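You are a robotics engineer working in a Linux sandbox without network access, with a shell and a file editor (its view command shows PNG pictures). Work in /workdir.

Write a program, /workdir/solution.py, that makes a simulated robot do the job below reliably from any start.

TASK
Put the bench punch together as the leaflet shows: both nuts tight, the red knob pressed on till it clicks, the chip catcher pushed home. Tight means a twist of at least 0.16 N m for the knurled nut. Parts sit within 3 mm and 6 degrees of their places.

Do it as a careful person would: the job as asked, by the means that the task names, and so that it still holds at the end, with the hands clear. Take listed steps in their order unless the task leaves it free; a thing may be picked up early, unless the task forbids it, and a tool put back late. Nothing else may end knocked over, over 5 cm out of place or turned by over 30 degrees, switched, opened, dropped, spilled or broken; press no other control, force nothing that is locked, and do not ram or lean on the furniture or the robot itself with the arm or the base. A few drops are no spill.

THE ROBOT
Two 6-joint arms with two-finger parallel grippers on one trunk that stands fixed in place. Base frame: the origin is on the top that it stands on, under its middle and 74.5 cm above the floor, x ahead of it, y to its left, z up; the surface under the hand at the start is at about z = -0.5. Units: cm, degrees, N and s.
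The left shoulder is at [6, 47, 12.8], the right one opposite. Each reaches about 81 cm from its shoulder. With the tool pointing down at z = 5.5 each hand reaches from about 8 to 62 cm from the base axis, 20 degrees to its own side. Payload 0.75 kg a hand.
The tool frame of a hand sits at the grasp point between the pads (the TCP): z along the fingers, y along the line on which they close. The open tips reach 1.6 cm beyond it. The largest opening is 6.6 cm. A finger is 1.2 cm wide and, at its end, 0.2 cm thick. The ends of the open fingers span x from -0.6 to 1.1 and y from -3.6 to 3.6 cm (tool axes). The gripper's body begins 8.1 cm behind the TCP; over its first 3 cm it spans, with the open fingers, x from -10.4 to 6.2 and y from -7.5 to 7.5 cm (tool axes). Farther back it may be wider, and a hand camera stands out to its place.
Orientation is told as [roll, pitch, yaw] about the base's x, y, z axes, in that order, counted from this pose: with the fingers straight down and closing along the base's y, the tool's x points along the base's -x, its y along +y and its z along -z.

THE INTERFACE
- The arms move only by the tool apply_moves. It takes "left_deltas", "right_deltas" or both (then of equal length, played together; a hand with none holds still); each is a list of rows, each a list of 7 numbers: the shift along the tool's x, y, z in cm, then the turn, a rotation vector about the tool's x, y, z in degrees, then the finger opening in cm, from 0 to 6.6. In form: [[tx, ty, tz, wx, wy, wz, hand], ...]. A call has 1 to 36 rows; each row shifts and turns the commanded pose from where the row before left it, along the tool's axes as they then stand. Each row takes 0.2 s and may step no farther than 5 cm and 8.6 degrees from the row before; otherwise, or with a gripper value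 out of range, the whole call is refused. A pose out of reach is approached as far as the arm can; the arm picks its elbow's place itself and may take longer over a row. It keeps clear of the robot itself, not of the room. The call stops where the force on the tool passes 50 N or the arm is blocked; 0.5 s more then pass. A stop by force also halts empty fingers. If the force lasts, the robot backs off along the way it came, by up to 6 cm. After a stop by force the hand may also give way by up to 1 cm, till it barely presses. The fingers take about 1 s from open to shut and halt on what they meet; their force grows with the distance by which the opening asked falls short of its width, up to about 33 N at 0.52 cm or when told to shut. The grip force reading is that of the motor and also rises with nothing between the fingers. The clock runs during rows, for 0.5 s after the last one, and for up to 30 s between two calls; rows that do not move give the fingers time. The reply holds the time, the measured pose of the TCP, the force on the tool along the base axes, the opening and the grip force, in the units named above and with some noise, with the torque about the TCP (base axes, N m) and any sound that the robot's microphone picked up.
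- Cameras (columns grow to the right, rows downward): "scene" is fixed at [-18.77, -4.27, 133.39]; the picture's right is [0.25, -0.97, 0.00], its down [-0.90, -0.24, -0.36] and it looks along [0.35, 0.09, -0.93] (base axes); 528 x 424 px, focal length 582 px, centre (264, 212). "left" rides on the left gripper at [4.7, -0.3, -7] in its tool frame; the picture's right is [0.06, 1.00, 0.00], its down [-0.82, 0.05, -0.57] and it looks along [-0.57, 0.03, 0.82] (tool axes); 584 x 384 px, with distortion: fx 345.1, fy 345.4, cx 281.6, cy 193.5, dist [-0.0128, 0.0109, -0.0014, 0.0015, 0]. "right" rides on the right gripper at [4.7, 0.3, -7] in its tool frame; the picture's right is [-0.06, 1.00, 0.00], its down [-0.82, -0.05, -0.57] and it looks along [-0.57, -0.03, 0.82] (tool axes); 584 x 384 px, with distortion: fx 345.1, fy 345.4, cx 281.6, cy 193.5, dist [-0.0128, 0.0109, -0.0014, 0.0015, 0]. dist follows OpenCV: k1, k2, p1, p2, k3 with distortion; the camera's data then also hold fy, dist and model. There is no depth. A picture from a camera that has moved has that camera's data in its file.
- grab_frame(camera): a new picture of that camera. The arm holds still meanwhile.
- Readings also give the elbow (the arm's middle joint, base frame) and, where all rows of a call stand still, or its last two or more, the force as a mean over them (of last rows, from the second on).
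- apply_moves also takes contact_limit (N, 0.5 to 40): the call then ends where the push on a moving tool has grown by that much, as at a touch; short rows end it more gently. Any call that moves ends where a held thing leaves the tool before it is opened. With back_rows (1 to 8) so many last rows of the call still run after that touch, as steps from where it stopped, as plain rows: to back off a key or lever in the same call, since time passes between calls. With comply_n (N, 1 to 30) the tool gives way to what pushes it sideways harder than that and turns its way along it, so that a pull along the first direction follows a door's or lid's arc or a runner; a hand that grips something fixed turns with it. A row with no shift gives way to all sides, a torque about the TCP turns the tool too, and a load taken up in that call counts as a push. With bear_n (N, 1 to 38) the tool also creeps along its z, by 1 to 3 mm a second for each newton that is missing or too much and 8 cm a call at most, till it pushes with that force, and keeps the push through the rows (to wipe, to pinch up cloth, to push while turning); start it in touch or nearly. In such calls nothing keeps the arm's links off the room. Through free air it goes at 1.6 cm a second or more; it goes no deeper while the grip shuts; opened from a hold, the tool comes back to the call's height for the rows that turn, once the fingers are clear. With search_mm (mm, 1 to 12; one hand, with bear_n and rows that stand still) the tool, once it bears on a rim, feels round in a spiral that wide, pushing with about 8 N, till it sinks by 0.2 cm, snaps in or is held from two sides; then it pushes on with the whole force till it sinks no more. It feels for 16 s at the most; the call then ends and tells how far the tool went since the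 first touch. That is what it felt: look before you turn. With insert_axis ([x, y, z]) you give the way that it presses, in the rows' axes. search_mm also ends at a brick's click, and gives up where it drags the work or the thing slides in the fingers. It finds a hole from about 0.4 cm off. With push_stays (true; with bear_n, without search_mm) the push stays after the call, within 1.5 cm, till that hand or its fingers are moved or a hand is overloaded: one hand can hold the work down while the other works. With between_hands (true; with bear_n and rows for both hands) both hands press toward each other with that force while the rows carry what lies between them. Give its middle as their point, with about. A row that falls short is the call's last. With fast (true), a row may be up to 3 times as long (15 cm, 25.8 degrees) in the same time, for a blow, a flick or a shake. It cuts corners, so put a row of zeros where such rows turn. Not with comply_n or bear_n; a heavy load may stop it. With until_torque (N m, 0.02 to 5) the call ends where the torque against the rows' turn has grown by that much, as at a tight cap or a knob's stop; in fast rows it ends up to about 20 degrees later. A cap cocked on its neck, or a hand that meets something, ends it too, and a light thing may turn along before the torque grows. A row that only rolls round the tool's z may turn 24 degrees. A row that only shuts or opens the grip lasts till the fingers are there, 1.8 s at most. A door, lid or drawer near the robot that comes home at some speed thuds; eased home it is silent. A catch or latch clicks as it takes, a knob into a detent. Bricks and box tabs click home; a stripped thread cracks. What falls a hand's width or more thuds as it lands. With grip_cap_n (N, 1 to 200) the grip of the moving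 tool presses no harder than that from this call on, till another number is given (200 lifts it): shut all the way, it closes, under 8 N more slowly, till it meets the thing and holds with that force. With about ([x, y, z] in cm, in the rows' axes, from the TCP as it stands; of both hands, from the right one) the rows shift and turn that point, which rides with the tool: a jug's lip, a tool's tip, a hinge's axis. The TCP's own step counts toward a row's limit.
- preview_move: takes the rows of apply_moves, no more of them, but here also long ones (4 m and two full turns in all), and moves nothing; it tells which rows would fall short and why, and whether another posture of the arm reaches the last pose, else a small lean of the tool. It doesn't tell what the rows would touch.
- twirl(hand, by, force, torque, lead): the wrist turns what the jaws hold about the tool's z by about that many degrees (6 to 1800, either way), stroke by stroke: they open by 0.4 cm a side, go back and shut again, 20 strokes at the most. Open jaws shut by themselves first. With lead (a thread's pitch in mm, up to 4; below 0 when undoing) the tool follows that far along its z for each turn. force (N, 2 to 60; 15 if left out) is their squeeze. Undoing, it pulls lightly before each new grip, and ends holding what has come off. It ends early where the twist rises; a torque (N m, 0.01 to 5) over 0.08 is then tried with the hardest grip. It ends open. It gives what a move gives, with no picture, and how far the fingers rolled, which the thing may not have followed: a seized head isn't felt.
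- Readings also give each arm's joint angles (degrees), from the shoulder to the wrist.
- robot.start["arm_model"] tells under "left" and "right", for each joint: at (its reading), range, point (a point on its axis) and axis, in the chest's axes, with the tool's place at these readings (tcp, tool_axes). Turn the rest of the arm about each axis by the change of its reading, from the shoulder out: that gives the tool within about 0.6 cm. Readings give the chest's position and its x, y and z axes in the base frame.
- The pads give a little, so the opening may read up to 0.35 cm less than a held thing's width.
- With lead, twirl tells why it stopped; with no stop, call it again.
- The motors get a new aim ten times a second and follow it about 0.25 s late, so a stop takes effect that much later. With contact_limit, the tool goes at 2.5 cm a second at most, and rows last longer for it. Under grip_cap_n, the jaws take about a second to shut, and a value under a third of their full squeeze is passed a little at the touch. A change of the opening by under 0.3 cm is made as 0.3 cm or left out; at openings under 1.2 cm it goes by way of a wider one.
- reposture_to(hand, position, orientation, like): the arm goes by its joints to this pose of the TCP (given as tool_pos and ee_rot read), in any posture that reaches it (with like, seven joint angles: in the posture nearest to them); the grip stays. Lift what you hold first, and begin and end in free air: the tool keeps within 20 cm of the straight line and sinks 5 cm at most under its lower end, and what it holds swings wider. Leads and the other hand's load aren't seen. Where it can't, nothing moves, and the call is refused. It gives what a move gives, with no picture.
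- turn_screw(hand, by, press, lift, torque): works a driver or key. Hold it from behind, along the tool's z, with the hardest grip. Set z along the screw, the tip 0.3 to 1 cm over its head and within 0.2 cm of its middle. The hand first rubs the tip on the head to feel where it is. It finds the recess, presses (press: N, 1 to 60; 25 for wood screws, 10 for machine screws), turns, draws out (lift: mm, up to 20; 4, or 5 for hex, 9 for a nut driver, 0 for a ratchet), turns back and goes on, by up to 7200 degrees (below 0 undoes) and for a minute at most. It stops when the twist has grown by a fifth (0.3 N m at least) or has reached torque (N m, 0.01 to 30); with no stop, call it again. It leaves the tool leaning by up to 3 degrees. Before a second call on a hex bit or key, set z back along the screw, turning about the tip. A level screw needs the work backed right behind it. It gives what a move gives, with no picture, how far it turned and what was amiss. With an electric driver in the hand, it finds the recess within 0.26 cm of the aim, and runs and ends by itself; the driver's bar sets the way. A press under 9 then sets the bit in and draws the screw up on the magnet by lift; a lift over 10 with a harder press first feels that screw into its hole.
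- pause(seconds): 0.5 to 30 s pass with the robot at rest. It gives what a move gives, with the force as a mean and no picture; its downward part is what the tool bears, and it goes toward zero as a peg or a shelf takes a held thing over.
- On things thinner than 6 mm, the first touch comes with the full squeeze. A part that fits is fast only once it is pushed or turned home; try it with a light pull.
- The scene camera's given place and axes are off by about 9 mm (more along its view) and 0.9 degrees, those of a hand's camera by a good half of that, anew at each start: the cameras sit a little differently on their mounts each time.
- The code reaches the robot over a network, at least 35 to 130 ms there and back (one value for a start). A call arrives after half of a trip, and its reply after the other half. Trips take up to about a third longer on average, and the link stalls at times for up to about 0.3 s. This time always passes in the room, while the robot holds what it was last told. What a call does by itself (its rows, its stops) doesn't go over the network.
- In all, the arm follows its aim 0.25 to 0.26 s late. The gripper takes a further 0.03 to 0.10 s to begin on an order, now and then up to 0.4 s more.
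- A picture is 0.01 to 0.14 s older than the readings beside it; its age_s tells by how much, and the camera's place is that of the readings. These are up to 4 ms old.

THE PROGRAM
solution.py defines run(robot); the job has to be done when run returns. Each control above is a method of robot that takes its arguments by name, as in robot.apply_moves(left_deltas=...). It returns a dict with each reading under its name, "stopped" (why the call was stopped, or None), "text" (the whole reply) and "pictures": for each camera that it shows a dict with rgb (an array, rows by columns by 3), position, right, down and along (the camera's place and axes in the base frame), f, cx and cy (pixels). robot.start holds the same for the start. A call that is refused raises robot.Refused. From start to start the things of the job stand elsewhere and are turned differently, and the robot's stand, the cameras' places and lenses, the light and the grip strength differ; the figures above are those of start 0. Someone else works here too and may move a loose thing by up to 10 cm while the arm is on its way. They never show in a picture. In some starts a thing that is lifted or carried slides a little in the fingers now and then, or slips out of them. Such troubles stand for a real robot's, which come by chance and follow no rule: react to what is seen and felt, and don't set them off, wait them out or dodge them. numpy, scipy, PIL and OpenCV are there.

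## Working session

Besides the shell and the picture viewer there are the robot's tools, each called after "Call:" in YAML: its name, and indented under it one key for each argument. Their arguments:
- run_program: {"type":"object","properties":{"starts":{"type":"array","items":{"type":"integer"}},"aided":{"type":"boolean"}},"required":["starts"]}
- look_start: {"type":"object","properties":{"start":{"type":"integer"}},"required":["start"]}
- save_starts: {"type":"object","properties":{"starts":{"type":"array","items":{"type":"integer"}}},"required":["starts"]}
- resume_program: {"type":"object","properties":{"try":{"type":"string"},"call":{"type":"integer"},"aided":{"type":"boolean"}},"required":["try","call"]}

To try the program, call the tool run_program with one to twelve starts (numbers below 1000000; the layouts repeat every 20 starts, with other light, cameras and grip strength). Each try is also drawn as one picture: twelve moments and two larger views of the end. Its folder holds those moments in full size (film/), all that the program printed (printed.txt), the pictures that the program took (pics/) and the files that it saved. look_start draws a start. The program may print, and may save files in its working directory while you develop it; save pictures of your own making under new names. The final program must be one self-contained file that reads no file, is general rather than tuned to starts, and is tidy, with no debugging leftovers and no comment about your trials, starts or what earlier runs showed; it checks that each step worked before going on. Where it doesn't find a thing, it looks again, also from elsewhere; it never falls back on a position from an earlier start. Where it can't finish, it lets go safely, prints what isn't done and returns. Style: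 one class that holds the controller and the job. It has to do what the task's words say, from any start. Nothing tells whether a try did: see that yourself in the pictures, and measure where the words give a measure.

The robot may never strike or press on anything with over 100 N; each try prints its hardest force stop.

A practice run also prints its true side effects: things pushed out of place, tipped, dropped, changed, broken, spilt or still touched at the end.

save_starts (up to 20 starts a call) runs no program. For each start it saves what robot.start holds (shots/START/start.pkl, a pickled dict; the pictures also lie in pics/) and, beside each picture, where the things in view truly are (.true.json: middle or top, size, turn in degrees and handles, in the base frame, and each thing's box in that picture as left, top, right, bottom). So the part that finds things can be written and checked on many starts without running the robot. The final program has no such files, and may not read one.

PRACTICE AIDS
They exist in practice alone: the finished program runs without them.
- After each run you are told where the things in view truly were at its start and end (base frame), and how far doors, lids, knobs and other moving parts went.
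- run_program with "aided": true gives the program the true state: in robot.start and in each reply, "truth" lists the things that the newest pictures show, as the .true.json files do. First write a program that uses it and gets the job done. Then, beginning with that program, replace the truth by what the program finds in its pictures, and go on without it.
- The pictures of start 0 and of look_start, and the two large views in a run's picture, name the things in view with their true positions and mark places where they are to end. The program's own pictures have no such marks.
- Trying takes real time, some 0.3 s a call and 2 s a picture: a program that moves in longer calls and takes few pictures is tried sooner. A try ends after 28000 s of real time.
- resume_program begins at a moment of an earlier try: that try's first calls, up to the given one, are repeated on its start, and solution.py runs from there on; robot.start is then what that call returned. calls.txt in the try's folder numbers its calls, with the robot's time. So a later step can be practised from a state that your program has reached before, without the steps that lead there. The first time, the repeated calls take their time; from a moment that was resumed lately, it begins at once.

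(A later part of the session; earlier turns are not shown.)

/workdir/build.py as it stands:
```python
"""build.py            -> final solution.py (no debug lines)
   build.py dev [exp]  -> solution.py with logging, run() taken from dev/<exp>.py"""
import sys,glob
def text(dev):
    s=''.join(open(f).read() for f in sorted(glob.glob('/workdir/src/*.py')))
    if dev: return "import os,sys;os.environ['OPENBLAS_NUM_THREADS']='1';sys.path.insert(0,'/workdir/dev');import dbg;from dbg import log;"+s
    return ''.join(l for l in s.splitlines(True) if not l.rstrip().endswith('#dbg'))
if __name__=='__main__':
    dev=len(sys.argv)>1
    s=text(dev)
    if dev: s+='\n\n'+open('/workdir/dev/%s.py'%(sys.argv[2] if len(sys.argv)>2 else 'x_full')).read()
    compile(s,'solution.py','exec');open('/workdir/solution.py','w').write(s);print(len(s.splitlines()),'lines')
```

```bash
cd /workdir && sed -n 901,1290p solution.py
```

```text
        """Try each pose at all offsets; returns (score, pose at its best offset) with the best first."""
        cameras, ranking = [self.camera(view) for view in views], []
        for pose in poses:
            sums, counts = np.zeros((2, len(offsets)))
            for view, camera in zip(views, cameras):
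                placed, steps = camera @ pose, offsets @ camera[:3, :3].T
                middles = apply(placed, shape.middle) + steps
                ahead = np.all(np.abs(middles[:, :2]) < middles[:, 2:] * [0.85, 0.6] + norm(shape.high - shape.middle), axis=1)
                if not ahead.any():
                    continue
                points, tangents = outline(shape, apply(inv(placed), -steps[ahead].mean(0)))
                if len(points):
                    chosen = np.linspace(0, len(points) - 1, detail).astype(int)
                    fits, seen = match_shifts(view, apply(placed, points[chosen]), tangents[chosen] @ placed[:3, :3].T,
                                              steps[ahead], blur)
                    sums[ahead] += fits
                    counts[ahead] += seen
            scores = sums / (counts + 0.5 * detail * np.sqrt(len(views)) + 1)
            ranking.append((scores.max(), shift(offsets[scores.argmax()]) @ pose))
        return sorted(ranking, key=lambda entry: -entry[0])

    # ------------------------------------------------------------------------ calibration

    def calibrate_mount(self, hand):
        """Find where the camera really sits from the fingers in its picture."""
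        fingers, view = finger_edges(hand.width), make_view(self.robot.start["pictures"][hand.name])
        told, offsets = hand.told_mount, lattice(span(1.6, 0.08), span(1.6, 0.08), span(2.4, 0.2))
        fits, _ = match_shifts(view, apply(told, fingers.shape.points[::3]),
                               fingers.shape.tangents[::3] @ told[:3, :3].T, offsets, 2.5)
        hand.mount = hand.finger_mount = fit_pose(shift(offsets[fits.argmax()]) @ told,
                                                  [(view, fingers, np.eye(4), np.eye(4))], [0.4] * 3 + [0.3] * 3).pose

    def sight(self, thing, view, guesses, reaches=(10, 6, 4, 3, 2, 2)):
        """Note where one picture shows a fixture, as a clue to the errors of the joints' readings."""
        self.sightings = [old for old in self.sightings if old.read is not view.read or old.thing is not thing]
        found = max((self.fit(thing, [view], guess, [1.5] * 3 + [4] * 3, reaches) for guess in guesses),
                    key=lambda fit: fit.count * fit.share)
        if found.share > 0.45 and found.count > 70:
            noise = found.covariance + np.diag([0.05] * 3 + [0.15] * 3) ** 2
            self.sightings.append(Record(thing=thing, hand=view.hand, read=view.read, seen=self.camera(view) @ found.pose,
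                                         whiten=inv(np.linalg.cholesky(noise))))
            if thing.pose is None:
                thing.pose = self.on_table(found.pose)

    def adjust(self):
        """Solve for the joint offsets, camera mounts, table height and fixture poses that explain all sightings."""
        fixtures = self.all_of(*FIXTURES)
        spread = np.r_[np.tile([2.0] * 6 + [0.05] * 3 + [0.3] * 3, 2), 1.0, [100.0] * 3 * len(fixtures)]
        for tolerance in (100, 30, 10, 4, 4, 4):
            strayed = np.hstack([np.r_[hand.offsets, to_twist(inv(hand.finger_mount) @ hand.mount)] for hand in self.hands]
                                + [self.table + 0.5, np.zeros(3 * len(fixtures))])
            slopes, gaps = [np.diag(1 / spread)], [-strayed / spread]
            for sighting in self.sightings:
                hand, pose = sighting.hand, sighting.thing.pose
                *frames, tool = link_frames(hand.chain, sighting.read + hand.offsets)
                slope, arm, place = np.zeros((6, len(spread))), 12 * (hand is self.hands[1]), 25 + 3 * FIXTURES.index(sighting.thing.kind)
                for joint, (link, axis) in enumerate(zip(frames, JOINT_AXES)):
                    slope[:, arm + joint] = -adjoint(inv(pose) @ link)[:, 3 + axis]
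                slope[:, arm + 6:arm + 12] = adjoint(inv(pose) @ tool)
                slope[[2, 0, 1, 5], [24, place, place + 1, place + 2]] = 1
                gap = sighting.whiten @ to_twist(inv(hand.mount @ inv(tool) @ pose) @ sighting.seen)
                sighting.error = norm(gap)
                weight = (1 + (sighting.error / tolerance) ** 2) ** -0.5
                slopes.append(weight * sighting.whiten @ slope)
                gaps.append(weight * gap)
            step = np.linalg.lstsq(np.vstack(slopes), np.hstack(gaps), rcond=None)[0]
            for hand, change in zip(self.hands, step[:24].reshape(2, 12)):
                hand.offsets, hand.mount = hand.offsets + change[:6], hand.mount @ from_twist(change[6:])
            self.table += step[24]
            for thing, (x, y, yaw) in zip(fixtures, step[25:].reshape(-1, 3)):
                if thing.pose is not None:
                    thing.pose = thing.pose @ from_twist([x, y, step[24], 0, 0, yaw])

    def calibrate_arm(self, hand):
        """Look at the base from many sides and learn from it how far the joints are from their readings."""
        base, middle, views = self.base, np.array([28, 0, self.table]), []
        for distance, *angles in ((38, 25, 0, 150), (29, 20, 20, 100), (30, 5, 0, 40), (34, 5, -20, -20),
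                                  (26, 25, 20, -80), (24, 40, -15, -150)):
            point = middle if base.pose is None else apply(base.pose, EZ * DECK_Z)
            wish = self.stance(hand, point, *np.multiply(angles, (1, -SIDES[hand.name], -SIDES[hand.name])))
            for view in self.look_at(hand, point, distance, lambda _, pose: 9 * norm((pose - wish)[:3, :3]), [base]):
                if base.pose is None:
                    poses, reach = [shift(middle) @ turn(EZ, yaw) for yaw in range(0, 360, 5)], 16
                else:
                    poses, reach = [base.pose @ turn(EZ, yaw) for yaw in span(12, 4)], 6
                ranking = self.match(base.shape, [view], poses, lattice(span(reach, 0.5), span(reach, 0.5)), 3, 200)
                self.sight(base, view, [pose for _, pose in ranking[:reach // 2]])
                self.adjust()
                views.append(view)
        if base.pose is None:
            raise RuntimeError("the base was not found")
        for view in views:
            self.sight(base, view, [base.pose], (5, 3, 2, 2))
        self.adjust()
        return views

    # ------------------------------------------------------------------------ finding things

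    def floor_at(self, points):
        """The height of what lies under each point: the table, a board, the base or a flat part."""
        heights = np.full(len(points), self.table)
        for thing in self.all_of(*FIXTURES, *FLAT):
            if thing.pose is not None:
                local = apply(inv(thing.pose), np.c_[points[:, :2], heights])[:, :2]
                for box in thing.shape.boxes:
                    inside = np.all((local > box[:2, 0]) & (local < box[:2, 1]), axis=1)
                    top = local @ thing.pose[2, :2] + thing.pose[2, 2] * box[2, 1] + thing.pose[2, 3]
                    heights = np.where(inside, np.maximum(heights, top), heights)
        return heights

    def views_of(self, point, views, most):
        """The views that show a point best: near, and with its surroundings in the picture."""
        ranking = []
        for view in views:
            local = apply(self.camera(view), point + lattice(span(1.5, 1.5), span(1.5, 1.5)))
            view.blockers = [(thing, inv(self.camera(view) @ thing.pose))
                             for thing in self.all_of("base", "leaflet") if thing.pose is not None]
            ranking.append((in_sight(view, local).mean() ** 2 / norm(local[4]), view))
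        return [view for worth, view in sorted(ranking, key=lambda entry: -entry[0])[:most] if worth > 0.008]

    def warmth(self, points, views):
        """How much redder than blue the views show each point: near 1 for yellow and red, 0 for grey."""
        sums, counts = np.zeros((2, len(points)))
        for view in views:
            local, view.blockers = apply(self.camera(view), points), []
            red, _, blue = np.float32(sample(view.rgb, project(view, local))).T
            seen = in_sight(view, local)
            sums, counts = sums + seen * (red - blue) / (red + 10), counts + seen
        return sums / np.maximum(counts, 1)

    def find_leaflet(self, views):
        """Find the leaflet that stands behind the work, so that the arms keep clear of it."""
        leaflet = self.all_of("leaflet")[0]
        poses = [turn(EZ, yaw - 90) @ turn(EX, 61) for yaw in span(30, 2)]
        offsets = lattice(np.arange(32, 66, 0.6), span(36, 0.6), [self.table + 0.4])
        best = max((self.fit(leaflet, views, pose, [0.5] * 3 + [1] * 3)
                    for _, pose in self.match(leaflet.shape, views, poses, offsets, 4, 150)[:5]), key=lambda fit: fit.merit)
        if best.merit > max(10, leaflet.merit):
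            leaflet.pose, leaflet.merit = best.pose, best.merit

    def strange_edges(self, view, opaque):
        """For each pixel: direction and curl of the edges that no known thing explains, and whether the bench shows."""
        camera, view.blockers = self.camera(view), []
        known = [thing for thing in self.things if thing.pose is not None]
        rows, columns = np.indices(view.free.shape)[:, 2::4, 2::4]
        rays = np.c_[columns.ravel(), rows.ravel(), np.ones(rows.size)] @ inv(view.lens).T * 90
        clear = np.uint8(apply(inv(camera), unit(rays) * 46)[:, 2] < self.table)
        for thing in [Record(kind="stand", shape=STAND, pose=np.eye(4))] + known:
            if thing.kind in ("stand", "leaflet", *opaque):
                back = inv(camera @ thing.pose)
                clear[hidden_by(thing.shape, apply(back, rays), back[:3, 3], 1.5 if thing.kind == "leaflet" else 0.35)] = 0
        free = view.free * cv2.resize(clear.reshape(rows.shape), view.free.shape[::-1])
        edges = np.float32(edge_field(view, 0)) * free[..., None]
        for thing in known:
            for pixel in visible_edges(view, thing, camera @ thing.pose)[1]:
                cv2.circle(edges, np.round(pixel).astype(int).tolist(), 5, (0, 0), -1)
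        strength = norm(edges, axis=2, keepdims=True)
        spread = cv2.GaussianBlur(np.dstack([edges, strength]) * strength ** 2 / 1e4, (0, 0), 9)
        curl = spread[..., 2] - norm(spread[..., :2], axis=2)
        return np.dstack([cv2.GaussianBlur(edges, (0, 0), 5) * 12, (curl - np.median(curl)) * free, free])

    def overviews(self, views, heights, opaque=SOLID):
        """The strange edges of all views merged as if seen from far above, once for each height over the table."""
        downward = frame(np.c_[-EY, -EX, -EZ], [30, 0, 1000 + self.table])
        lens, totals = np.array([[4000, 0, 240], [0, 4000, 128], [0, 0, 1.0]]), np.zeros((len(heights), 256, 480, 4))
        for view in views:
            edges, link = self.strange_edges(view, opaque), self.camera(view) @ downward
            edges[..., :2] = edges[..., :2] @ turn(EZ, 2 * heading([link[0, 0] + link[1, 1], link[1, 0] - link[0, 1]]))[:2, :2]
            for total, height in zip(totals, heights):
                warp = view.lens @ (link[:3, :3] @ inv(lens) * (1000 - height) + np.outer(link[:3, 3], EZ))
                total += cv2.warpPerspective(edges, warp, (480, 256), flags=cv2.WARP_INVERSE_MAP)
        rows, columns = np.indices((256, 480)).reshape(2, -1)
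        points = apply(downward, np.c_[columns, rows, np.ones(len(rows))] @ inv(lens).T * 1000)
        return [Record(hand=None, fixed=inv(downward), lens=lens, points=points,
                       fields={1: np.int16(np.dstack([2 * mean[..., :2] * (mean[..., 3:] > 0), np.ones((256, 480))]))},
                       density=cv2.GaussianBlur(mean[..., 2], (0, 0), 1.5).ravel())
                for mean in totals / (totals[..., 3:] + 0.7)]

    def settle_flat(self, thing, views, pose):
        """The best fit of a board or a flat part near a pose; a part may lean on something."""
        free, views = thing.kind in FLAT, self.views_of(pose[:3, 3], views, 6)
        offsets = lattice(span(2.4, 0.3), span(1.2, 0.3), span(1.2 * free, 0.3)) @ pose[:3, :3].T
        poses = [pose @ about(thing.shape.middle, turn(EX, roll) @ turn(EY, pitch))
                 for roll in span(30 * free, 10) for pitch in span(4 * free, 4)]
        guesses = [pose] + [guess for _, guess in self.match(thing.shape, views, poses, offsets, 3, 100)[:3]]
        spread = [1] * 3 + [0.2 + 6 * free] * 2 + [4]
        best = max((self.fit(thing, views, guess, spread) for guess in guesses), key=lambda fit: fit.merit)
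        if thing.kind == "catcher":
            guesses = [best.pose @ shift(nudge) @ about(1.135 * EY, turn(EZ, yaw))
                       for yaw in (0, 180) for nudge in (0 * EZ, *0.2 * np.eye(3), *-0.2 * np.eye(3))]
            best = max((self.fit(thing, views, guess, spread, (4, 3, 2, 2)) for guess in guesses), key=lambda fit: fit.merit)
        return best

    def find_flat(self, thing, views):
        """Search the views for a board or a flat part, anywhere and turned any way."""
        thing.pose, top, ranking, fits = None, np.median(thing.shape.boxes[:1 + 3 * (thing.kind == "catcher"), 2, 1]), [], []
        lifts = np.array([0.0] if thing.kind in BOARDS else [0, 0.8, 1.7])
        turns = [turn(EZ, yaw) for yaw in range(0, 180 if thing.kind in ("bar", "guide") else 360, 3)]
        offsets = lattice(np.arange(8, 58, 0.7), span(56, 0.7), [self.table])
        if thing.kind in FLAT:
            offsets = offsets[(self.warmth(offsets + 2 * EZ, views) > 0.4) == (thing.kind == "bar")]
        for lift, overview in zip(lifts, self.overviews(views, lifts + top)):
            ranking += self.match(thing.shape, [overview], turns, offsets + lift * EZ, 1, 80)
        while ranking and len(fits) < 6:
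            _, pose = max(ranking, key=lambda entry: entry[0])
            ranking = [entry for entry in ranking if norm((entry[1] - pose)[:2] * [10, 0, 0, 1]) > 1.5]
            fits.append(self.settle_flat(thing, views, pose))
            fits[-1].merit *= fits[-1].pose[2, 3] > self.table - 0.4
        best = max(fits, key=lambda fit: fit.merit)
        if best.merit > 10:
            thing.pose = best.pose

    def identify(self, views, spot):
        """The best fit of any round part still to be fitted, lying in any way, to what the views show at a spot."""
        views, fits = self.views_of(spot, views, 4), []
        if not views:
            return None
        floors = np.unique(np.round(self.floor_at(spot + lattice(span(1.6, 0.8), span(1.6, 0.8))), 1))[:3]
        blur = 2 if norm(apply(self.camera(views[0]), spot)) > 20 else 3
        for kind in sorted({step.kind for step in self.open_steps()} & set(ROUND)):
            part, steps = make_thing(kind), span(1.6, 0.2) * (1.5 if kind == "knob" else 1)
            offsets = lattice(spot[0] + steps, spot[1] + steps, floors)
            poses = [resting(part.shape, turn(EZ, 360 * i / count) @ turn(EY, tilt))
                     for tilt, count in RESTS[kind] for i in range(count)]
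            for _, pose in self.match(part.shape, views, poses, offsets, blur, 48)[:4]:
                fits.append(self.fit(part, views, pose, [0.5] * 3 + [10, 10, 0.01], (6, 4, 3, 2, 2)))
        return max(fits, key=lambda fit: fit.merit - 3 * (self.missing(fit.kind) <= 0), default=None)

    def gather(self, views, opaque=SOLID):
        """Add to the known things the round parts that the views show where edges curl for no known reason."""
        tried = [np.zeros(3)]
        for _ in range(4):
            overviews = self.overviews(views, (0.8, 1.8, 3.0) if opaque is SOLID else (1.8, 4.0, 6.5), opaque)
            points, density = overviews[0].points, np.max([overview.density for overview in overviews], axis=0)
            density *= (points[:, 0] > 1) & (cdist(points, tried).min(1) > 1.3)
            for _ in range(7):
                if density.max() < 1.2 or sum(part.merit > SURE for part in self.all_of(*ROUND)) >= ROUND_PARTS:
                    return
                tried.append(points[density.argmax()])
                found = self.identify(views, np.r_[tried[-1][:2], self.floor_at(tried[-1][None]) + 1])
                density *= norm(points - tried[-1], axis=1) > 3.2
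                if found and found.merit > SURE / 2:
                    self.note(make_thing(found.kind, found.pose, found.merit))

    def note(self, part):
        """Keep a newly seen round part in mind; of two that would fill the same room, the surer one stays."""
        core = 0.8 * part.shape.points + 0.2 * part.shape.middle
        rivals = [other for other in self.all_of(*ROUND) if other.pose is not None and other is not part
                  and distance_to(other.shape, apply(inv(other.pose) @ part.pose, core)).min() < 0]
        if all(rival.merit < part.merit for rival in rivals):
            self.forget(part, *rivals)
            self.things.append(part)

    def forget(self, *parts):
        self.things = [thing for thing in self.things if not any(thing is part for part in parts)]

    def survey(self, hand, places, facing=0):
        """Pictures from above of the places (x, y), if need be with the camera facing a given way along x."""
        self.park(self.other(hand))
        hand.opening = OPEN
        return [view for x, y in places for view in self.look_at(
            hand, np.array([x, y, self.table]), 29, lambda sight, _: 6 * abs(sight[2] + 0.9) - 4 * facing * sight[0],
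            self.all_of(*BOARDS, *SOLID))]

    def learn_bench(self):
        """Calibrate both arms and find out where everything lies."""
        views = []
        for hand in self.hands:
            self.calibrate_mount(hand)
        for hand in self.hands:
            self.park(self.other(hand))
            self.find_leaflet(self.calibrate_arm(hand))
            views += self.survey(hand, SURVEY * [1, SIDES[hand.name]])
        for view in views:
            self.sight(self.base, view, [self.base.pose])
        self.adjust()
        for kind in ("parts board", "bar", "catcher", "bar board", "guide"):
            self.find_flat(self.all_of(kind)[0], views)
        for reaches in ((10, 6, 4, 3, 2, 2), (4, 3, 2)):
            for board in self.lying(*BOARDS):
                board.pose = self.on_table(board.pose)
                for view in views:
                    self.sight(board, view, [board.pose], reaches)
            self.adjust()
        for part in self.lying(*FLAT):
            part.pose = self.fit(part, self.views_of(part.pose[:3, 3], views, 5), part.pose, [0.5] * 3 + [3] * 3).pose
        self.sightings = []
        self.gather(views)

    def lying(self, *kinds):
        """The things of these kinds that lie loose at a known place."""
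        return [thing for thing in self.all_of(*kinds) if thing.pose is not None and thing.step is None]

    def fitted(self):
        return [thing for thing in self.things if thing.step is not None]

    def on_table(self, pose):
        return shift(pose[:2, 3], self.table) @ turn(EZ, heading(pose[:3, 0]))

    def nearer_hand(self, point):
        return min(self.hands, key=lambda hand: norm(hand.chain.shoulder - point) + 0.5 * norm(self.tool(hand)[:3, 3] - point))

    def close_view(self, hand, part, views):
        """One more picture of a part from near by, from a side that the views do not show yet."""
        sights = [inv(self.camera(view))[:3, 2] for view in views]
        self.park(self.other(hand))
        hand.opening = OPEN
        return self.look_at(hand, middle_of(part), 24 if part.kind in FLAT else 15, lambda sight, _: (
            3 * abs(sight[2] + 0.75) + 5 * sum(max(0, sight @ other - 0.7) for other in sights)), [part])

    def inspect(self, part):
        """Look at a loose part until it is plain what it is and how it lies; False if it is not there."""
        spot, pose, kind, views, found = middle_of(part), part.pose, part.kind, [], None
        for count in range(1, 5):
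            views += self.close_view(self.nearer_hand(spot), part, views)
            if count > 1:
                part.pose = None
                found = self.settle_flat(part, views, pose) if kind in FLAT else self.identify(views, spot)
                part.pose = pose
                if found and (found.merit > 11 or found.merit < count):
                    break
        if not found or found.merit < 5:
            self.lose(part, spot)
            return False
        part.kind, part.shape, part.pose = found.kind, SHAPES[found.kind], found.pose
        part.merit = SURE * (found.merit > 11) + 1.6 * found.merit
        if kind in ROUND:
            self.note(part)
        return part.kind == kind

    def lose(self, part, spot):
        self.last_seen[part.kind], part.pose, part.step = spot, None, None
        if part.kind in ROUND:
            self.forget(part)

    def missing(self, kind):
        """How many of the parts of a kind that are still to be fitted lie at no known place."""
        return sum(step.kind == kind for step in self.open_steps()) - len(self.lying(kind))

    def comb(self, kind, views):
        """Search the views for a missing part, and take a closer look at doubtful things."""
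        if kind in FLAT:
            return self.find_flat(self.all_of(kind)[0], views)
        for opaque in (SOLID, ROUND):
            if self.missing(kind) > 0:
                self.gather(views, opaque)
                self.clear_doubts(kind)

    def clear_doubts(self, kind):
        for part in self.lying(*ROUND):
            if kind in ROUND and part.merit <= SURE and self.missing(kind) > 0:
                self.inspect(part)

    def search(self, kind):
        """Look for a missing part: around where it was last seen, among the doubtful things, then everywhere."""
        spot = self.last_seen.pop(kind, None)
        if spot is not None and self.missing(kind) > 0:
            self.comb(kind, self.survey(self.nearer_hand(spot), spot[:2] + [(0, 0), (-7, -7), (-7, 7), (7, 7), (7, -7)]))
        if not self.lying(kind):
            self.clear_doubts(kind)
        for facing in (1, -1):
            if not self.lying(kind):
                self.comb(kind, [view for hand in self.hands
                                 for view in self.survey(hand, WIDE_SURVEY * [1, SIDES[hand.name]], facing)])
        if not self.lying(kind):
            raise RuntimeError("no %s was found" % kind)

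    def track_base(self, views, reach=1.5):
        """Follow the base, which slides easily; returns its pose as these views show it."""
        base, steps = self.base, span(reach, 0.08 + reach / 40)
        parts = [(base.shape, 0 * EZ)] + [(part.shape, STEPS[part.step].seat[:3, 3]) for part in self.fitted()]
        punch = make_shape(boxes=np.vstack([shape.boxes + place[:, None] for shape, place in parts]),
                           rods=np.vstack([shape.rods + [x, y, 0, z, z] for shape, (x, y, z) in parts]))
        poses = [base.pose @ turn(EZ, yaw) for yaw in span(4 * reach, 1.5 + reach / 24)]
        guesses = [pose for _, pose in self.match(punch, views, poses, lattice(steps, steps), 3, 400)[:2 + int(reach / 3)]]
        stayed, *moved = [self.fit(base, views, guess, [0.15, 0.15, 0.06, 0.3, 0.3, 0.5]) for guess in [base.pose] + guesses]
        found = max(moved + [stayed], key=lambda fit: max(1.15 * fit.merit + 3, 11) if fit is stayed else fit.merit)
        if found.merit < -6:
            raise RuntimeError("the base is not where it was")
        if found.merit < 2:
            return base.pose
        base.pose = self.on_table(found.pose)
        for part in self.fitted():
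            part.pose = base.pose @ STEPS[part.step].seat
        return found.pose

    # ------------------------------------------------------------------------ planning grips

    def grips_for(self, part):
        """The ways in which either hand can hold a part, with what it costs to move it and to fit it so.
```

```bash
cd /workdir && sed -n 1291,1600p solution.py
```

```text
        A nut is best held along its axis. The catcher is best held leaning back, which leaves room for the other hand,
        and with the camera facing the slot.
        """
        for hand, (point, width, spins, slant) in itertools.product(self.hands, HOLDS[part.kind]):
            spheres = gripper_spheres(width + LEEWAY, inv(hand.mount)[:3, 3])
            usual = point == HOLDS[part.kind][0][0]
            handling = REGRIP / 2 + 0.6 * (not usual) + 2 * (spins is ENDWISE) + norm(hand.chain.shoulder - part.pose[:3, 3]) / 200
            for spin, pitch in itertools.product(spins, sorted({*span(slant, 10), *span(7.5 * (part.kind == "nut" and usual), 2.5)})):
                twirls = part.kind == "nut" and usual and abs(pitch) <= 10
                fitting = twirls * (pitch / 2) ** 2 if usual and (twirls or part.kind != "nut") else np.inf
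                pose = shift(PADS * [not twirls, 1, 1]) @ turn(EY, 180 + pitch) @ spin @ inv(shift(point))
                if (distance_to(part.shape, apply(inv(pose), spheres[:, :3])) - spheres[:, 3]).min() > 0.2:
                    crowding = (part.kind == "catcher") * ((0.5 - pose[2, 1]) ** 2 * 25 + 1.5 * (pose[0, 1] > 0))
                    yield Record(hand=hand, pose=pose, width=width, handling=handling, fitting=fitting + crowding)

    def posture_cost(self, hand, tool):
        joints = self.solve(hand, tool) if tool[2, 2] < -0.58 else None
        if joints is None:
            return np.inf
        return (0.1 + (angle_between(tool[:3, 2], -EZ) / 40) ** 2 + 3 * tool[2, 1] ** 2 + 0.3 * (joints[5] / 170) ** 2
                + sum(np.abs(joints - old).max() < 12 for old in hand.tried))

    def hold_cost(self, part, grip, tool, away):
        """How cramped it is to hold a part with the tool at a pose and to shift it by away; infinite if impossible."""
        hand = grip.hand
        path = [self.solve(hand, pose) for pose in (tool, tool @ shift(0, 0, -1.5), tool @ shift(0, 0, -3),
                                                    shift(away / 2) @ tool, shift(away) @ tool)]
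        if any(joints is None for joints in path):
            return np.inf
        room = self.clearances(hand, path[:1], grip.width, ignore=[part])[0]
        if room.min() > 0:
            room = np.minimum(room, self.clearances(hand, path, grip.width + LEEWAY, ignore=[part]).min(0))
        wanted = 0.4 + 0.07 * (1.5 - gripper_spheres(grip.width, inv(hand.mount)[:3, 3])[:, 2])
        margin = min((room[:len(wanted)] / wanted).min(), room[len(wanted):].min() / 2, 1)
        stretch = max(0, 55 - min(joints[2] for joints in path)) / 20
        if margin < 0 or self.fouls_stand(hand, path[0], grip.width + LEEWAY):
            return np.inf
        return 4 * (1 - margin) ** 2 + stretch ** 2 + 20 * max(0, stretch - 1)

    def handiest(self, part, options, away):
        """Of some ways (grip, tool pose) to hold a part, the one with the easiest posture and the most room."""
        best = (np.inf, None)
        for cost, grip, tool in sorted(((grip.fitting + self.posture_cost(grip.hand, tool), grip, tool)
                                        for grip, tool in options), key=lambda option: option[0]):
            if cost < best[0]:
                best = min(best, (cost + self.hold_cost(part, grip, tool, away), (grip, tool)), key=lambda option: option[0])
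        if best[1] is None:
            raise RuntimeError("there is no room for the hand at the %s" % part.kind)
        return best[1]

    def best_turned(self, hand, poses, away):
        """Of some poses for the held part, turned in any way that leaves it looking the same, the handiest."""
        grip = Record(hand=hand, width=hand.girth, fitting=0)
        tools = [tool for pose in poses for tool in pose @ SYMMETRIES[hand.held.kind] @ inv(hand.grip)]
        return self.handiest(hand.held, [(grip, tool) for tool in tools], away)[1] @ hand.grip

    def free_places(self, part):
        """Poses on bare spots of the table where a part can be set down, to be taken anew or by the other hand."""
        grid = lattice(np.arange(9, 44, 2), span(34, 2), [self.table])
        attitudes = [turn(EZ, yaw) @ turn(EY, 90 * (part.kind in ROUND)) for yaw in range(0, 360, 30)]
        for attitude in attitudes + [np.eye(4)] * (part.kind != "pin"):
            rest = resting(part.shape, attitude)
            points = apply(rest, part.shape.points)
            points = points[np.unique(np.round(points[:, :2] / 1.2), axis=0, return_index=True)[1]]
            room = self.room_at((grid[:, None] + points).reshape(-1, 3), [part]).reshape(len(grid), -1).min(1)
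            for y in (-22, -6, 6, 22):
                worth = np.minimum(room, 5) - 0.3 * norm(grid[:, :2] - [15, y], axis=1) - 100 * (room < 1.6)
                yield shift(grid[worth.argmax()]) @ rest

    def way_out(self, step):
        """From the deepest place to which a part has to be led back to where it is first offered up."""
        return self.base.pose[:3, :3] @ (step.entry * [1, 1.1, 1] - step.short) + 1.8 * EZ

    def plan(self, part, step):
        """The first move of the easiest series that takes a part to its step's place or, with no step, to a bare spot.

        Poses of the part and grips are the nodes of a graph. Its links are first priced by posture alone, and are
        checked for room only when they lie on the best way.
        """
        self.park(*self.hands)
        grips, links = list(self.grips_for(part)), {}
        poses = [part.pose, *self.free_places(part)] + ([self.base.pose @ shift(step.short) @ step.seat] if step else [])
        for (i, pose), (j, grip) in itertools.product(enumerate(poses), enumerate(grips, len(poses))):
            final = bool(step) and pose is poses[-1]
            extra, away = (grip.fitting, self.way_out(step)) if final else (grip.handling, LIFT)
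            options = [Record(cost=extra + self.posture_cost(grip.hand, tool), tool=tool, grip=grip, away=away, final=final,
                              checked=False) for tool in pose @ SYMMETRIES[part.kind] @ inv(grip.pose) if tool[2, 2] < -0.58]
            if options:
                links[i, j] = sorted(options, key=lambda option: option.cost)
        costs = np.full((len(poses) + len(grips),) * 2, np.inf)
        for link, options in links.items():
            costs[link] = options[0].cost
        while True:
            totals, before = dijkstra(costs, directed=False, indices=0, return_predecessors=True)
            nodes = [len(poses) - 1 if step else 1 + totals[1:len(poses)].argmin()]
            if np.isinf(totals[nodes[0]]):
                return None
            while nodes[0]:
                nodes.insert(0, before[nodes[0]])
            way = [(min(pair), max(pair)) for pair in zip(nodes, nodes[1:])]
            link = next((link for link in way[-1:] + way if not links[link][0].checked), None)
            if link is None:
                take, put = links[way[0]][0], links[way[1]][0]
                return Record(cost=totals[nodes[-1]], grip=take.grip, tool=take.tool, goal=put.tool @ put.grip.pose, final=put.final)
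            option = links[link][0]
            option.cost, option.checked = option.cost + self.hold_cost(part, option.grip, option.tool, option.away), True
            links[link].sort(key=lambda option: option.cost)
            costs[link] = links[link][0].cost

    # ------------------------------------------------------------------------ handling

    def grasp(self, part, grip, tool):
        hand = grip.hand
        hand.tried.append(self.reach(hand, tool))
        hand.girth, hand.opening = grip.width, grip.width + LEEWAY
        self.park(self.other(hand))
        self.travel(hand, self.reach(hand, tool @ shift(0, 0, -3)))
        found = self.fit(part, [self.look(hand)], part.pose, [0.2, 0.2, 0.02, 0.2, 0.2, 0.1 if part.kind in ROUND else 1],
                         (10, 6, 4, 2, 2), tool @ shift(PADS))
        if found.share < 0.3:
            raise RuntimeError("the %s is no longer where it was seen" % part.kind)
        tool = found.pose @ inv(part.pose) @ tool
        part.pose = tool @ grip.pose
        self.sneak(hand, tool, -1.5 * tool[:3, 2])
        self.clasp(hand, part)
        hand.grip[1, 3] = grip.pose[1, 3]
        return hand

    def clasp(self, hand, part):
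        self.set_opening(hand, 0)
        hand.held, hand.grip, part.pose = part, inv(self.tool(hand)) @ part.pose, None
        if not self.has_hold(hand):
            self.let_go(hand)
            raise RuntimeError("the fingers missed the %s" % part.kind)

    def pick(self, part, move):
        hand = self.grasp(part, move.grip, move.tool)
        self.glide(hand, shift(LIFT) @ self.tool(hand), 0.4)
        self.check_grip(hand, self.look(hand))

    def has_hold(self, hand):
        return -0.5 < hand.width - hand.girth < 0.2

    def check_grip(self, hand, view):
        """See how the part sits between the fingers. A spring's coils look too much alike for that."""
        part, tool = hand.held, inv(self.camera(view)) @ hand.mount
        if not self.has_hold(hand):
            raise RuntimeError("the %s has slipped" % part.kind)
        if part.kind == "spring":
            return
        poses = [tool @ about(PADS, turn(EY, pitch)) @ hand.grip for pitch in span(24, 4)]
        offsets = lattice(span(0.8, 0.08), span(0.16, 0.08), span(0.9, 0.1)) @ tool[:3, :3].T
        guesses = [tool @ hand.grip] + [pose for _, pose in self.match(part.shape, [view], poses, offsets, 3, 150)[:2]]
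        stayed, *slid = [self.fit(part, [view], guess, [0.2, 0.1, 0.1, 1.5, 5, 1], (10, 6, 4, 2, 2), tool @ shift(PADS))
                         for guess in guesses]
        doubt = 0.18 if part.kind == "catcher" else 0.05
        found = max(slid + [stayed], key=lambda fit: fit.share * (fit.count > 0.7 * stayed.count) + doubt * (
            (fit is stayed) - norm(to_twist(inv(stayed.pose) @ fit.pose) * np.repeat([1, 0.05], 3))))
        if found.share > 0.3:
            hand.grip = inv(tool) @ found.pose

    def release(self, hand, leeway):
        part, hand.held, hand.bound_for = hand.held, None, []
        part.pose = self.tool(hand) @ hand.grip
        self.set_opening(hand, hand.girth + leeway)

    def let_go(self, hand):
        self.release(hand, LEEWAY)
        self.glide(hand, self.tool(hand) @ shift(0, 0, -3), 0.5)

    def carry(self, hand, pose):
        self.travel(hand, self.reach(hand, pose @ inv(hand.grip)))

    def put_down(self, hand, pose):
        self.carry(hand, shift(0, 0, 2.5) @ pose)
        self.check_grip(hand, self.look(hand))
        self.glide(hand, shift(0, 0, 0.6) @ pose @ inv(hand.grip), 0.4)
        self.glide(hand, shift(0, 0, -0.15) @ pose @ inv(hand.grip), 0.1, touching=True)
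        self.let_go(hand)

    def set_aside(self, part):
        move = self.inspect(part) and self.plan(part, None)
        if move:
            self.pick(part, move)
            self.put_down(move.grip.hand, move.goal)
            self.inspect(part)
        return bool(move)

    def fetch(self, step):
        """Get a part into a hand that can fit it, setting it down and taking it anew if need be."""
        part = None
        for _ in range(10):
            if part is None:
                self.search(step.kind)
                part = min(self.lying(step.kind), key=lambda loose: (
                    norm(middle_of(loose) - self.base.pose[:3, 3]) / 10 - loose.pose[2, 2] + 5 * (loose.merit <= SURE)))
            if not self.inspect(part):
                part = None
                continue
            move = self.plan(part, step)
            if move is None:
                neighbours = [other for other in self.lying(*ROUND, *FLAT) if other is not part]
                neighbours.sort(key=lambda other: distance_to(other.shape, apply(inv(other.pose), [middle_of(part)]))[0])
                if not any(self.set_aside(other) for other in neighbours[:2]):
                    break
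                continue
            self.pick(part, move)
            if move.final:
                return move.grip.hand
            self.put_down(move.grip.hand, move.goal)
        raise RuntimeError("no way was found to hold the %s" % step.kind)

    # ------------------------------------------------------------------------ fitting parts

    def gauge(self, hand, seat):
        """Look at the held part and the base together; returns the part's place as this arm finds it here."""
        view = self.look(hand)
        self.check_grip(hand, view)
        view.load = self.load_of(hand)
        return self.track_base([view]) @ seat

    def gaps(self, hand, place):
        """Where the spots that have to fit are, seen from where they belong."""
        spots = mating_spots(hand.held.kind)
        return apply(inv(place) @ self.tool(hand) @ hand.grip, spots) - spots

    def height(self, hand, place):
        return self.gaps(hand, place)[:, 2].max()

    def lower(self, hand, place, height, pace=0.08):
        """Take the held part straight down to a height over its place, or until something stops it."""
        drop = self.gaps(hand, place)[:, 2].mean() - height
        self.glide(hand, shift(-drop * place[:3, 2]) @ self.tool(hand), pace, touching=True)

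    def feel_round(self, hand):
        """Have the robot feel round for the hole. That leaves its aim unknown, until a stop at a touch resets it."""
        if self.send(hand, [hand.aim] * 3, True, bear_n=4, search_mm=4, insert_axis=(-self.tool(hand)[2, :3]).tolist()):
            self.send(hand, [self.reach(hand, shift(0, 0, -0.1 * row) @ forward(hand.chain, hand.aim)) for row in range(1, 21)],
                      True, contact_limit=0.5)

    def mate(self, hand, seat, entry):
        """Offer the held part up to its hole or post, a little differently each time, until it sinks in."""
        kind, misses = hand.held.kind, []
        depth, hover = {"spring": (0.2, 1.8), "nut": (0.2, 1.8), "pin": (0.45, 3.6)}.get(kind, (0.4, 1.8))

        def sunk():
            return np.clip(np.median(misses or entry), entry, entry + 0.25) - self.height(hand, place)

        def astray():
            return norm(self.gaps(hand, place)[:, :2], axis=1).max()

        self.carry(hand, self.base.pose @ seat @ shift(0, 0, entry + hover))
        place = self.gauge(hand, seat)
        if kind == "pin":
            self.sneak(hand, place @ shift(0, 0, entry + 2.4) @ inv(hand.grip), 0.6 * EZ)
            self.lower(hand, place, entry + 1.2)
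        for attempt in range(6 if kind == "spring" else 12):
            aside = turn(EZ, 137 * attempt)[:3, 0] * 0.04 * np.sqrt(attempt)
            self.sneak(hand, place @ shift(aside + (entry + 0.4) * EZ) @ inv(hand.grip), (0.6 if kind == "pin" else 1.0) * EZ)
            self.lower(hand, place, entry - 0.8)
            if kind != "spring" and 0 < sunk() < depth + 0.1 and astray() < 0.35:
                self.lower(hand, place, entry - 1.2, 0.2)
            if attempt % 2 and kind in ROUND and sunk() > -0.4 and astray() < 0.7 and (sunk() < 0.7 * depth or astray() > 0.35):
                misses.append(self.height(hand, place))
                self.feel_round(hand)
            place = self.gauge(hand, seat)
            if sunk() > depth and astray() < (0.35 if kind == "spring" else 0.6):
                return place
            misses.append(self.height(hand, place))
            self.glide(hand, shift(0, 0, 0.9) @ self.tool(hand), 0.3)
        raise RuntimeError("the %s would not go in" % kind)

    def slide_down(self, hand, seat, place):
        """Take a part that has entered down to its place, wiggling it over the posts' shoulders and wherever it binds.

        If one end has caught, the part is set level again.
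        """
        kind, shoulder, setbacks, bound = hand.held.kind, SHOULDER_Z - seat[2, 3], 0, False
        while (height := self.height(hand, place)) > SEATED + 0.03 * setbacks:
            if setbacks > 8 or height + seat[2, 3] > POST_Z:
                raise RuntimeError("the %s sticks" % kind)
            above, askew = kind in FLAT and height > shoulder - 0.3, np.ptp(self.gaps(hand, place)[:, 2]) > 0.6
            goal = min(height, shoulder) if askew and above else height - 0.3 if askew else max(height - 1.3, -0.35)
            wiggle = 0.8 * (above or askew or bound)
            self.glide(hand, place @ shift(0, 0, goal) @ inv(hand.grip), 0.04 if wiggle else 0.2, wiggle=wiggle, touching=True)
            if wiggle or self.height(hand, place) > max(SEATED, height - 0.5):
                place = self.gauge(hand, seat)
            bound = self.height(hand, place) > height - 0.4
            setbacks += bound

    def tighten(self, hand, twist):
        """Turn on by small steps; True once the nut stands the given twist."""
        self.bear(hand, -8 * EZ)
        for _ in range(9):
            self.roll(hand, hand.aim[5] + 0.8, 1)
            if -self.tool(hand)[:3, 2] @ self.reply[hand.name + "_moment"] > twist + WRIST_FRICTION:
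                return True
        return False

    def screw_down(self, hand, place):
        """Turn the nut down stroke by stroke until it stands well over the twist asked for, as far as the pads allow."""
        twist = 2.2 * TIGHT
        for _ in range(15):
            pose = self.tool(hand) @ hand.grip
            self.bear(hand, -5 * EZ)
            stuck = not self.roll(hand, 160, 9, until_torque=0.12)
            tight = stuck and self.tighten(hand, twist)
            self.bear(hand, 0 * EZ)
            hand.grip = inv(self.tool(hand)) @ pose
```

```bash
cd /workdir && sed -n 1601,1900p solution.py
```

```text
            self.check_grip(hand, self.look(hand))
            if tight and self.height(hand, place) < 0.45:
                return
            twist = max(twist - 0.3 * TIGHT * stuck, 1.3 * TIGHT)
            self.wind_back(hand, hand.held)
        raise RuntimeError("the nut did not come tight")

    def wind_back(self, hand, nut):
        """Open, turn the wrist back, and take the nut anew with the wrist's axis along the post."""
        self.release(hand, 1.6)
        self.roll(hand, -168, 23)
        for tolerance in (0.15, 0.2, 0.25):
            upright = swing(self.tool(hand)[:3, 2], -EZ) @ self.tool(hand)
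            error = apply(upright, PADS * [0.1, 1, 1]) - apply(nut.pose, 0.9 * EZ)
            if norm(error * [1, 1, 0.5]) < tolerance:
                break
            self.sneak(hand, shift(-error) @ upright, 0.6 * EZ)
        self.clasp(hand, nut)

    def draw_near(self):
        """Shift and turn the base a little, by its fence, if no arm reaches over a post with its fingers straight down."""
        def spare(pose):
            wrists = apply(pose, mating_spots("bar") + (POST_Z + 3.8 + self.hands[0].chain.hand) * EZ)
            return np.max([hand.chain.upper + hand.chain.fore - norm(wrists - hand.chain.shoulder, axis=1)
                           for hand in self.hands], axis=0).min()

        def cost(pose):
            moved = inv(self.home) @ pose
            return (norm(moved[:2, 3]) / 4) ** 3 + abs(heading(moved[:, 0]) / 26) ** 3 + max(0, 3.2 - spare(pose)) ** 2 / 8

        base, feet = self.base, self.base.shape.points[::6]
        for _ in range(4):
            if spare(base.pose) > 1.8:
                return
            goals = sorted((base.pose @ shift(x, y, 0) @ turn(EZ, yaw)
                            for x, y, yaw in lattice(span(3, 0.5), span(3, 0.5), span(20, 2))), key=cost)
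            goal = min(goals[:150], key=lambda pose: cost(pose) - min(self.room_at(apply(pose, feet), [base]).min(), 0.7))
            if any(self.set_aside(part) for part in self.lying(*ROUND)
                   if distance_to(base.shape, apply(inv(goal) @ part.pose, part.shape.points)).min() < 1.2):
                continue
            grips = [(grip, base.pose @ inv(grip.pose)) for grip in self.grips_for(base)]
            hand = self.grasp(base, *self.handiest(base, grips, (goal - base.pose)[:3, 3]))
            for _ in range(2):
                rest = (goal - self.tool(hand) @ hand.grip)[:3, 3] * [1, 1, 0]
                self.glide(hand, goal @ inv(hand.grip), 0.12, touching=True, force=2 * rest / max(norm(rest), 1))
            self.bear(hand, 0 * EZ)
            self.let_go(hand)
            self.track_base(self.survey(hand, [base.pose[:2, 3]]), 4)

    def touch(self, thing, hand, points):
        """Set the shut fingertips down on one of some points of a thing, as near its middle as is handy."""
        options = [(Record(hand=hand, width=0, fitting=(point[0] / 5.5) ** 2),
                    shift(spot + 0.6 * EZ) @ self.stance(hand, spot, *angles) @ shift(-TIPS))
                   for point, spot in zip(points, apply(thing.pose, points))
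                   for angles in itertools.product(range(0, 36, 7), span(24, 12), span(150, 30))]
        _, tool = self.handiest(None, options, 0.5 * EZ)
        hand.tried.append(self.reach(hand, tool))
        self.set_opening(hand, 0)
        self.travel(hand, self.reach(hand, tool @ shift(0, 0, -3)))
        self.sneak(hand, tool, -tool[:3, 2])
        self.glide(hand, shift(0, 0, -1) @ tool, 0.15, touching=True)
        return hand

    def lift_off(self, hand):
        self.bear(hand, 0 * EZ)
        self.glide(hand, shift(0, 0, 0.6) @ self.tool(hand) @ shift(0, 0, -3), 0.3)

    def press_knob(self, knob):
        """Press on the knob, harder and harder, until it clicks."""
        hand = self.nearer_hand(middle_of(knob))
        self.park(self.other(hand))
        self.touch(knob, hand, [knob.shape.high[2] * EZ])
        for force in (10, 18, 24, 28, 32, 36, 40):
            if self.clicked() or not self.bear(hand, -force * EZ):
                break
        self.lift_off(hand)
        if not self.clicked():
            raise RuntimeError("the knob did not click")

    def clicked(self):
        return "snap" in self.heard or "click" in self.heard

    def drive(self, hand, pose, way, most):
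        """Take the held part one way to a pose in short steps; where it sticks, push ever harder, up to most N.

        The other hand bears on the base and pushes against it. Near the pose the push grows only once more, and it
        ends where the base gives way.
        """
        tool, helper = pose @ inv(hand.grip), self.other(hand)
        force, braced, short = 0, self.tool(helper), (tool - self.tool(hand))[:3, 3] @ way
        while short > 0.3 and force <= most and norm(apply(self.tool(helper) - braced, TIPS)) < 1:
            joints = self.reach(hand, shift(-max(short - 0.9, 0) * way) @ tool)
            self.lean(hand, self.aim_beyond(hand, joints, force * way),
                      brace=self.aim_beyond(helper, self.joints(helper), -HOLD_DOWN * EZ - min(2 + force, 20) * way))
            before, short = short, (tool - self.tool(hand))[:3, 3] @ way
            if short < 1.2:
                most = min(most, force + 3)
            force += 3 * (short > before - 0.3)
        if force:
            self.lean(hand, self.aim_beyond(hand, self.joints(hand), 0 * way),
                      brace=self.aim_beyond(helper, self.joints(helper), -0.7 * HOLD_DOWN * EZ))

    def slide_in(self, hand, step, entered):
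        """Push the catcher into its tight slot as far as this grip allows, while the other hand holds the base down.

        It comes with its far end dipped, so that this end keeps to the slot's floor.
        """
        dipped = shift(step.entry) @ about(hand.held.shape.high[1] * EY, turn(EX, -5))
        if not entered:
            self.carry(hand, self.base.pose @ step.seat @ shift(0, -0.8, 1.5) @ dipped)
        place, grip = self.gauge(hand, step.seat), Record(hand=hand, width=hand.girth)
        way = place[:3, 1]
        short = next((share for share in (0, 0.5)
                      if self.hold_cost(None, grip, place @ shift(share * step.short) @ inv(hand.grip), -way) < 2.5), 1)
        goal = place @ shift(short * step.short if short else 0.7 * EY)
        hand.bound_for = [self.reach(hand, goal @ inv(hand.grip))]
        helper = self.touch(self.base, self.other(hand), [(x, 3.85, DECK_Z) for x in span(10.5, 3.5)])
        for attempt in range(4 if self.bear(helper, -0.5 * HOLD_DOWN * EZ) else 0):
            if attempt or not entered:
                self.sneak(hand, place @ shift(0, -0.5, 0.7) @ dipped @ inv(hand.grip), 0.7 * EZ)
                for ahead, up in ((0.9, 0.6), (1.1, 0.5), (1.2, -0.4 - 0.1 * attempt)):
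                    self.glide(hand, place @ shift(0, ahead, up) @ dipped @ inv(hand.grip), 0.15, touching=True)
                self.drive(hand, place @ shift(0, 2.4, -0.6) @ dipped, way, 3)
            if self.gaps(hand, place)[0, 1] > step.entry[1] + 0.8:
                self.drive(hand, goal, way, 27)
            if self.gaps(hand, place)[0, 1] > step.entry[1] + 2.6:
                return self.lift_off(helper)
            self.drive(hand, place @ shift(step.entry - 0.8 * EY), -way, 21)
            if self.has_entered("catcher", self.tool(hand) @ hand.grip, step):
                break
            self.glide(hand, shift(0, 0, 2) @ self.tool(hand), 0.3, touching=True)
            place = self.gauge(hand, step.seat)
        self.lift_off(helper)
        raise RuntimeError("the catcher would not go in")

    # ------------------------------------------------------------------------ the job

    def has_entered(self, kind, pose, step):
        """Whether a part at a pose is caught on the posts or in the slot that lead to a step's place."""
        local, way = inv(self.base.pose @ step.seat) @ pose, unit(step.entry)
        depth = norm(step.entry) - (apply(local, mating_spots(kind)) @ way).max()
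        return (kind == step.kind and local[2, 2] > 0.97 and CAUGHT_AT.get(kind, np.inf) < depth < norm(step.entry) + 1.2
                and norm(np.cross(local[:3, 3], way)) < (0.7 if kind in ROUND else 2.0))

    def confirm(self, part, step):
        """Look whether a part that was let go sits at its place; if not, note where it is on the way there."""
        hand, views = self.nearer_hand(middle_of(part)), []
        for _ in range(3):
            views += self.close_view(hand, part, views)
            if len(views) > 1:
                place = self.track_base(views, 3) @ step.seat
                found = self.trace(part, place, step.entry, views)
                off = norm(apply(found.pose - place, part.shape.middle))
                if found.share > 0.45 and off < 0.3 and angle_between(found.pose[:3, 2], place[:3, 2]) < 6:
                    part.pose = self.base.pose @ step.seat
                    return True
        if len(views) > 1 and found.merit > 4:
            part.pose, part.step = found.pose, None
        else:
            self.lose(part, middle_of(part))
        return False

    def trace(self, part, place, entry, views):
        """The best fit of a part at its place or anywhere along the way there."""
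        offsets = np.outer(np.linspace(-0.2, 1.1, 60), entry)[:, None] + lattice(span(0.3, 0.15), span(0.3, 0.15))
        play = 0.2 if part.kind == "catcher" else 5
        poses = [place @ turn(EX, roll) @ turn(EY, pitch) for roll, pitch, _ in lattice(span(play, play), span(play, play))]
        guesses = [pose for _, pose in self.match(part.shape, views, poses, offsets.reshape(-1, 3) @ place[:3, :3].T, 3)[:4]]
        seated, *others = [self.fit(part, views, pose, [0.2] * 3 + [play, play, 2 if part.kind in FLAT else 0.01])
                           for pose in [place] + guesses]
        return max([seated] + others, key=lambda fit: 1.25 * fit.merit + 2 if fit is seated else fit.merit)

    def insert(self, step, entered):
        """Bring a part to a step's place and let it go there; one that has already entered is taken as it sits."""
        goal = self.base.pose @ shift(step.short) @ step.seat
        if entered:
            self.park(*self.hands)
            options = [(grip, tool) for grip in self.grips_for(entered)
                       for tool in entered.pose @ SYMMETRIES[step.kind] @ inv(grip.pose)]
            hand = self.grasp(entered, *self.handiest(entered, options, (self.base.pose @ step.seat - entered.pose)[:3, 3]))
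            turned = min(goal @ SYMMETRIES[step.kind], key=lambda pose: norm(pose - self.tool(hand) @ hand.grip))
        else:
            hand, self.heard = self.fetch(step), ""
            turned = self.best_turned(hand, [goal], self.way_out(step))
        part, hand.grip = hand.held, hand.grip @ inv(turned) @ goal
        if step.kind == "catcher":
            self.slide_in(hand, step, entered)
        else:
            place = self.gauge(hand, step.seat) if entered else self.mate(hand, step.seat, norm(step.entry))
            if step.kind == "nut":
                self.screw_down(hand, place)
            else:
                self.slide_down(hand, step.seat, place)
        self.let_go(hand)
        return part

    def caught_part(self, step):
        return next((part for part in self.lying(step.kind) if self.has_entered(part.kind, part.pose, step)), None)

    def do_step(self, step):
        part = self.caught_part(step)
        if step.kind in ("bush", "guide") and not part:
            self.draw_near()
        if not part or step.kind != "knob":
            part = self.insert(step, part)
        if step.kind == "knob":
            self.press_knob(part)
        if not self.confirm(part, step):
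            raise RuntimeError("the %s does not sit right" % step.kind)
        self.tick_off(step, part)

    def tick_off(self, step, part):
        part.step = step.number
        for hand in self.hands:
            hand.tried = []

    def free_hands(self, step):
        """Get both hands empty and clear: a part that has entered stays, any other is laid on the table."""
        for hand in self.hands:
            part = hand.held
            if part and hand.width < hand.girth / 3:
                hand.held = None
                self.lose(part, self.tool(hand)[:3, 3])
            elif part and (part is self.base or self.has_entered(part.kind, self.tool(hand) @ hand.grip, step)):
                self.let_go(hand)
            if self.clearances(hand, [self.joints(hand)], hand.width, self.load_of(hand)).min() < 1:
                self.glide(hand, shift(LIFT) @ self.tool(hand), 0.4)
            if hand.held:
                hand.girth = hand.girth if self.has_hold(hand) else hand.width + 0.1
                self.put_down(hand, self.best_turned(hand, self.free_places(part), LIFT))

    def take_stock(self, step):
        """After a mishap, make sure of the base, of a part that may have slid or fallen into place, and of bare springs."""
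        self.track_base(self.survey(self.nearer_hand(self.base.pose[:3, 3]), [self.base.pose[:2, 3]]), 12)
        place, part = self.base.pose @ step.seat, self.caught_part(step)
        spot = self.last_seen.get(step.kind, place[:3, 3] * (self.missing(step.kind) > 0))
        if not part and norm((spot - place[:3, 3])[:2]) < 3 + norm(step.entry[:2]):
            part = make_thing(step.kind, merit=2 * SURE) if step.kind in ROUND else self.all_of(step.kind)[0]
            self.forget(part)
            self.things.append(part)
            part.pose = place @ shift(step.entry)
        if part and self.confirm(part, step) and step.kind not in ("nut", "knob"):
            self.tick_off(step, part)
        for spring in self.fitted():
            if spring.kind == "spring" and spring.step + len(PAIR) in [due.number for due in self.open_steps()]:
                self.confirm(spring, STEPS[spring.step])

    def open_steps(self):
        return [step for step in STEPS if all(thing.step != step.number for thing in self.things)]

    def work(self):
        """Take the leaflet's steps in order; a step that goes wrong is begun anew, a few times."""
        failures, mishap = [0] * len(STEPS), None
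        while self.open_steps() and max(failures) < TRIES:
            step = mishap or self.open_steps()[0]
            try:
                if mishap:
                    self.free_hands(step)
                    self.take_stock(step)
                else:
                    self.do_step(step)
                mishap = None
            except self.troubles as trouble:
                mishap, self.cause = step, trouble
                failures[step.number] += 1

    def wind_up(self):
        """Leave both hands empty and clear of the work."""
        for _ in range(TRIES):
            try:
                if self.open_steps():
                    self.free_hands(self.open_steps()[0])
                self.park(*self.hands)
                return
            except self.troubles as trouble:
                self.cause = self.cause or trouble

    def assemble(self):
        try:
            self.learn_bench()
            self.home = self.base.pose
            self.work()
        except self.troubles as trouble:
            self.cause = trouble
        self.wind_up()
        if self.open_steps():
            print("Stopped, as %s. Not fitted: %s." % (self.cause, ", ".join(step.kind for step in self.open_steps())))
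        else:
            print("The bench punch is together.")


def run(robot):
    PunchAssembler(robot).assemble()
```

```bash
cd /workdir && python3 build.py && grep -n "dbg\|log(\|truth\|open(" solution.py; cp solution.py tmp/final_042.py; rm -rf tmp/src_042; cp -r src tmp/src_042; df -h . | tail -1; awk 'length>130' solution.py | wc -l
```

```text
1893 lines
/dev/vda        252G  5.3G   76G   7% /
6
```

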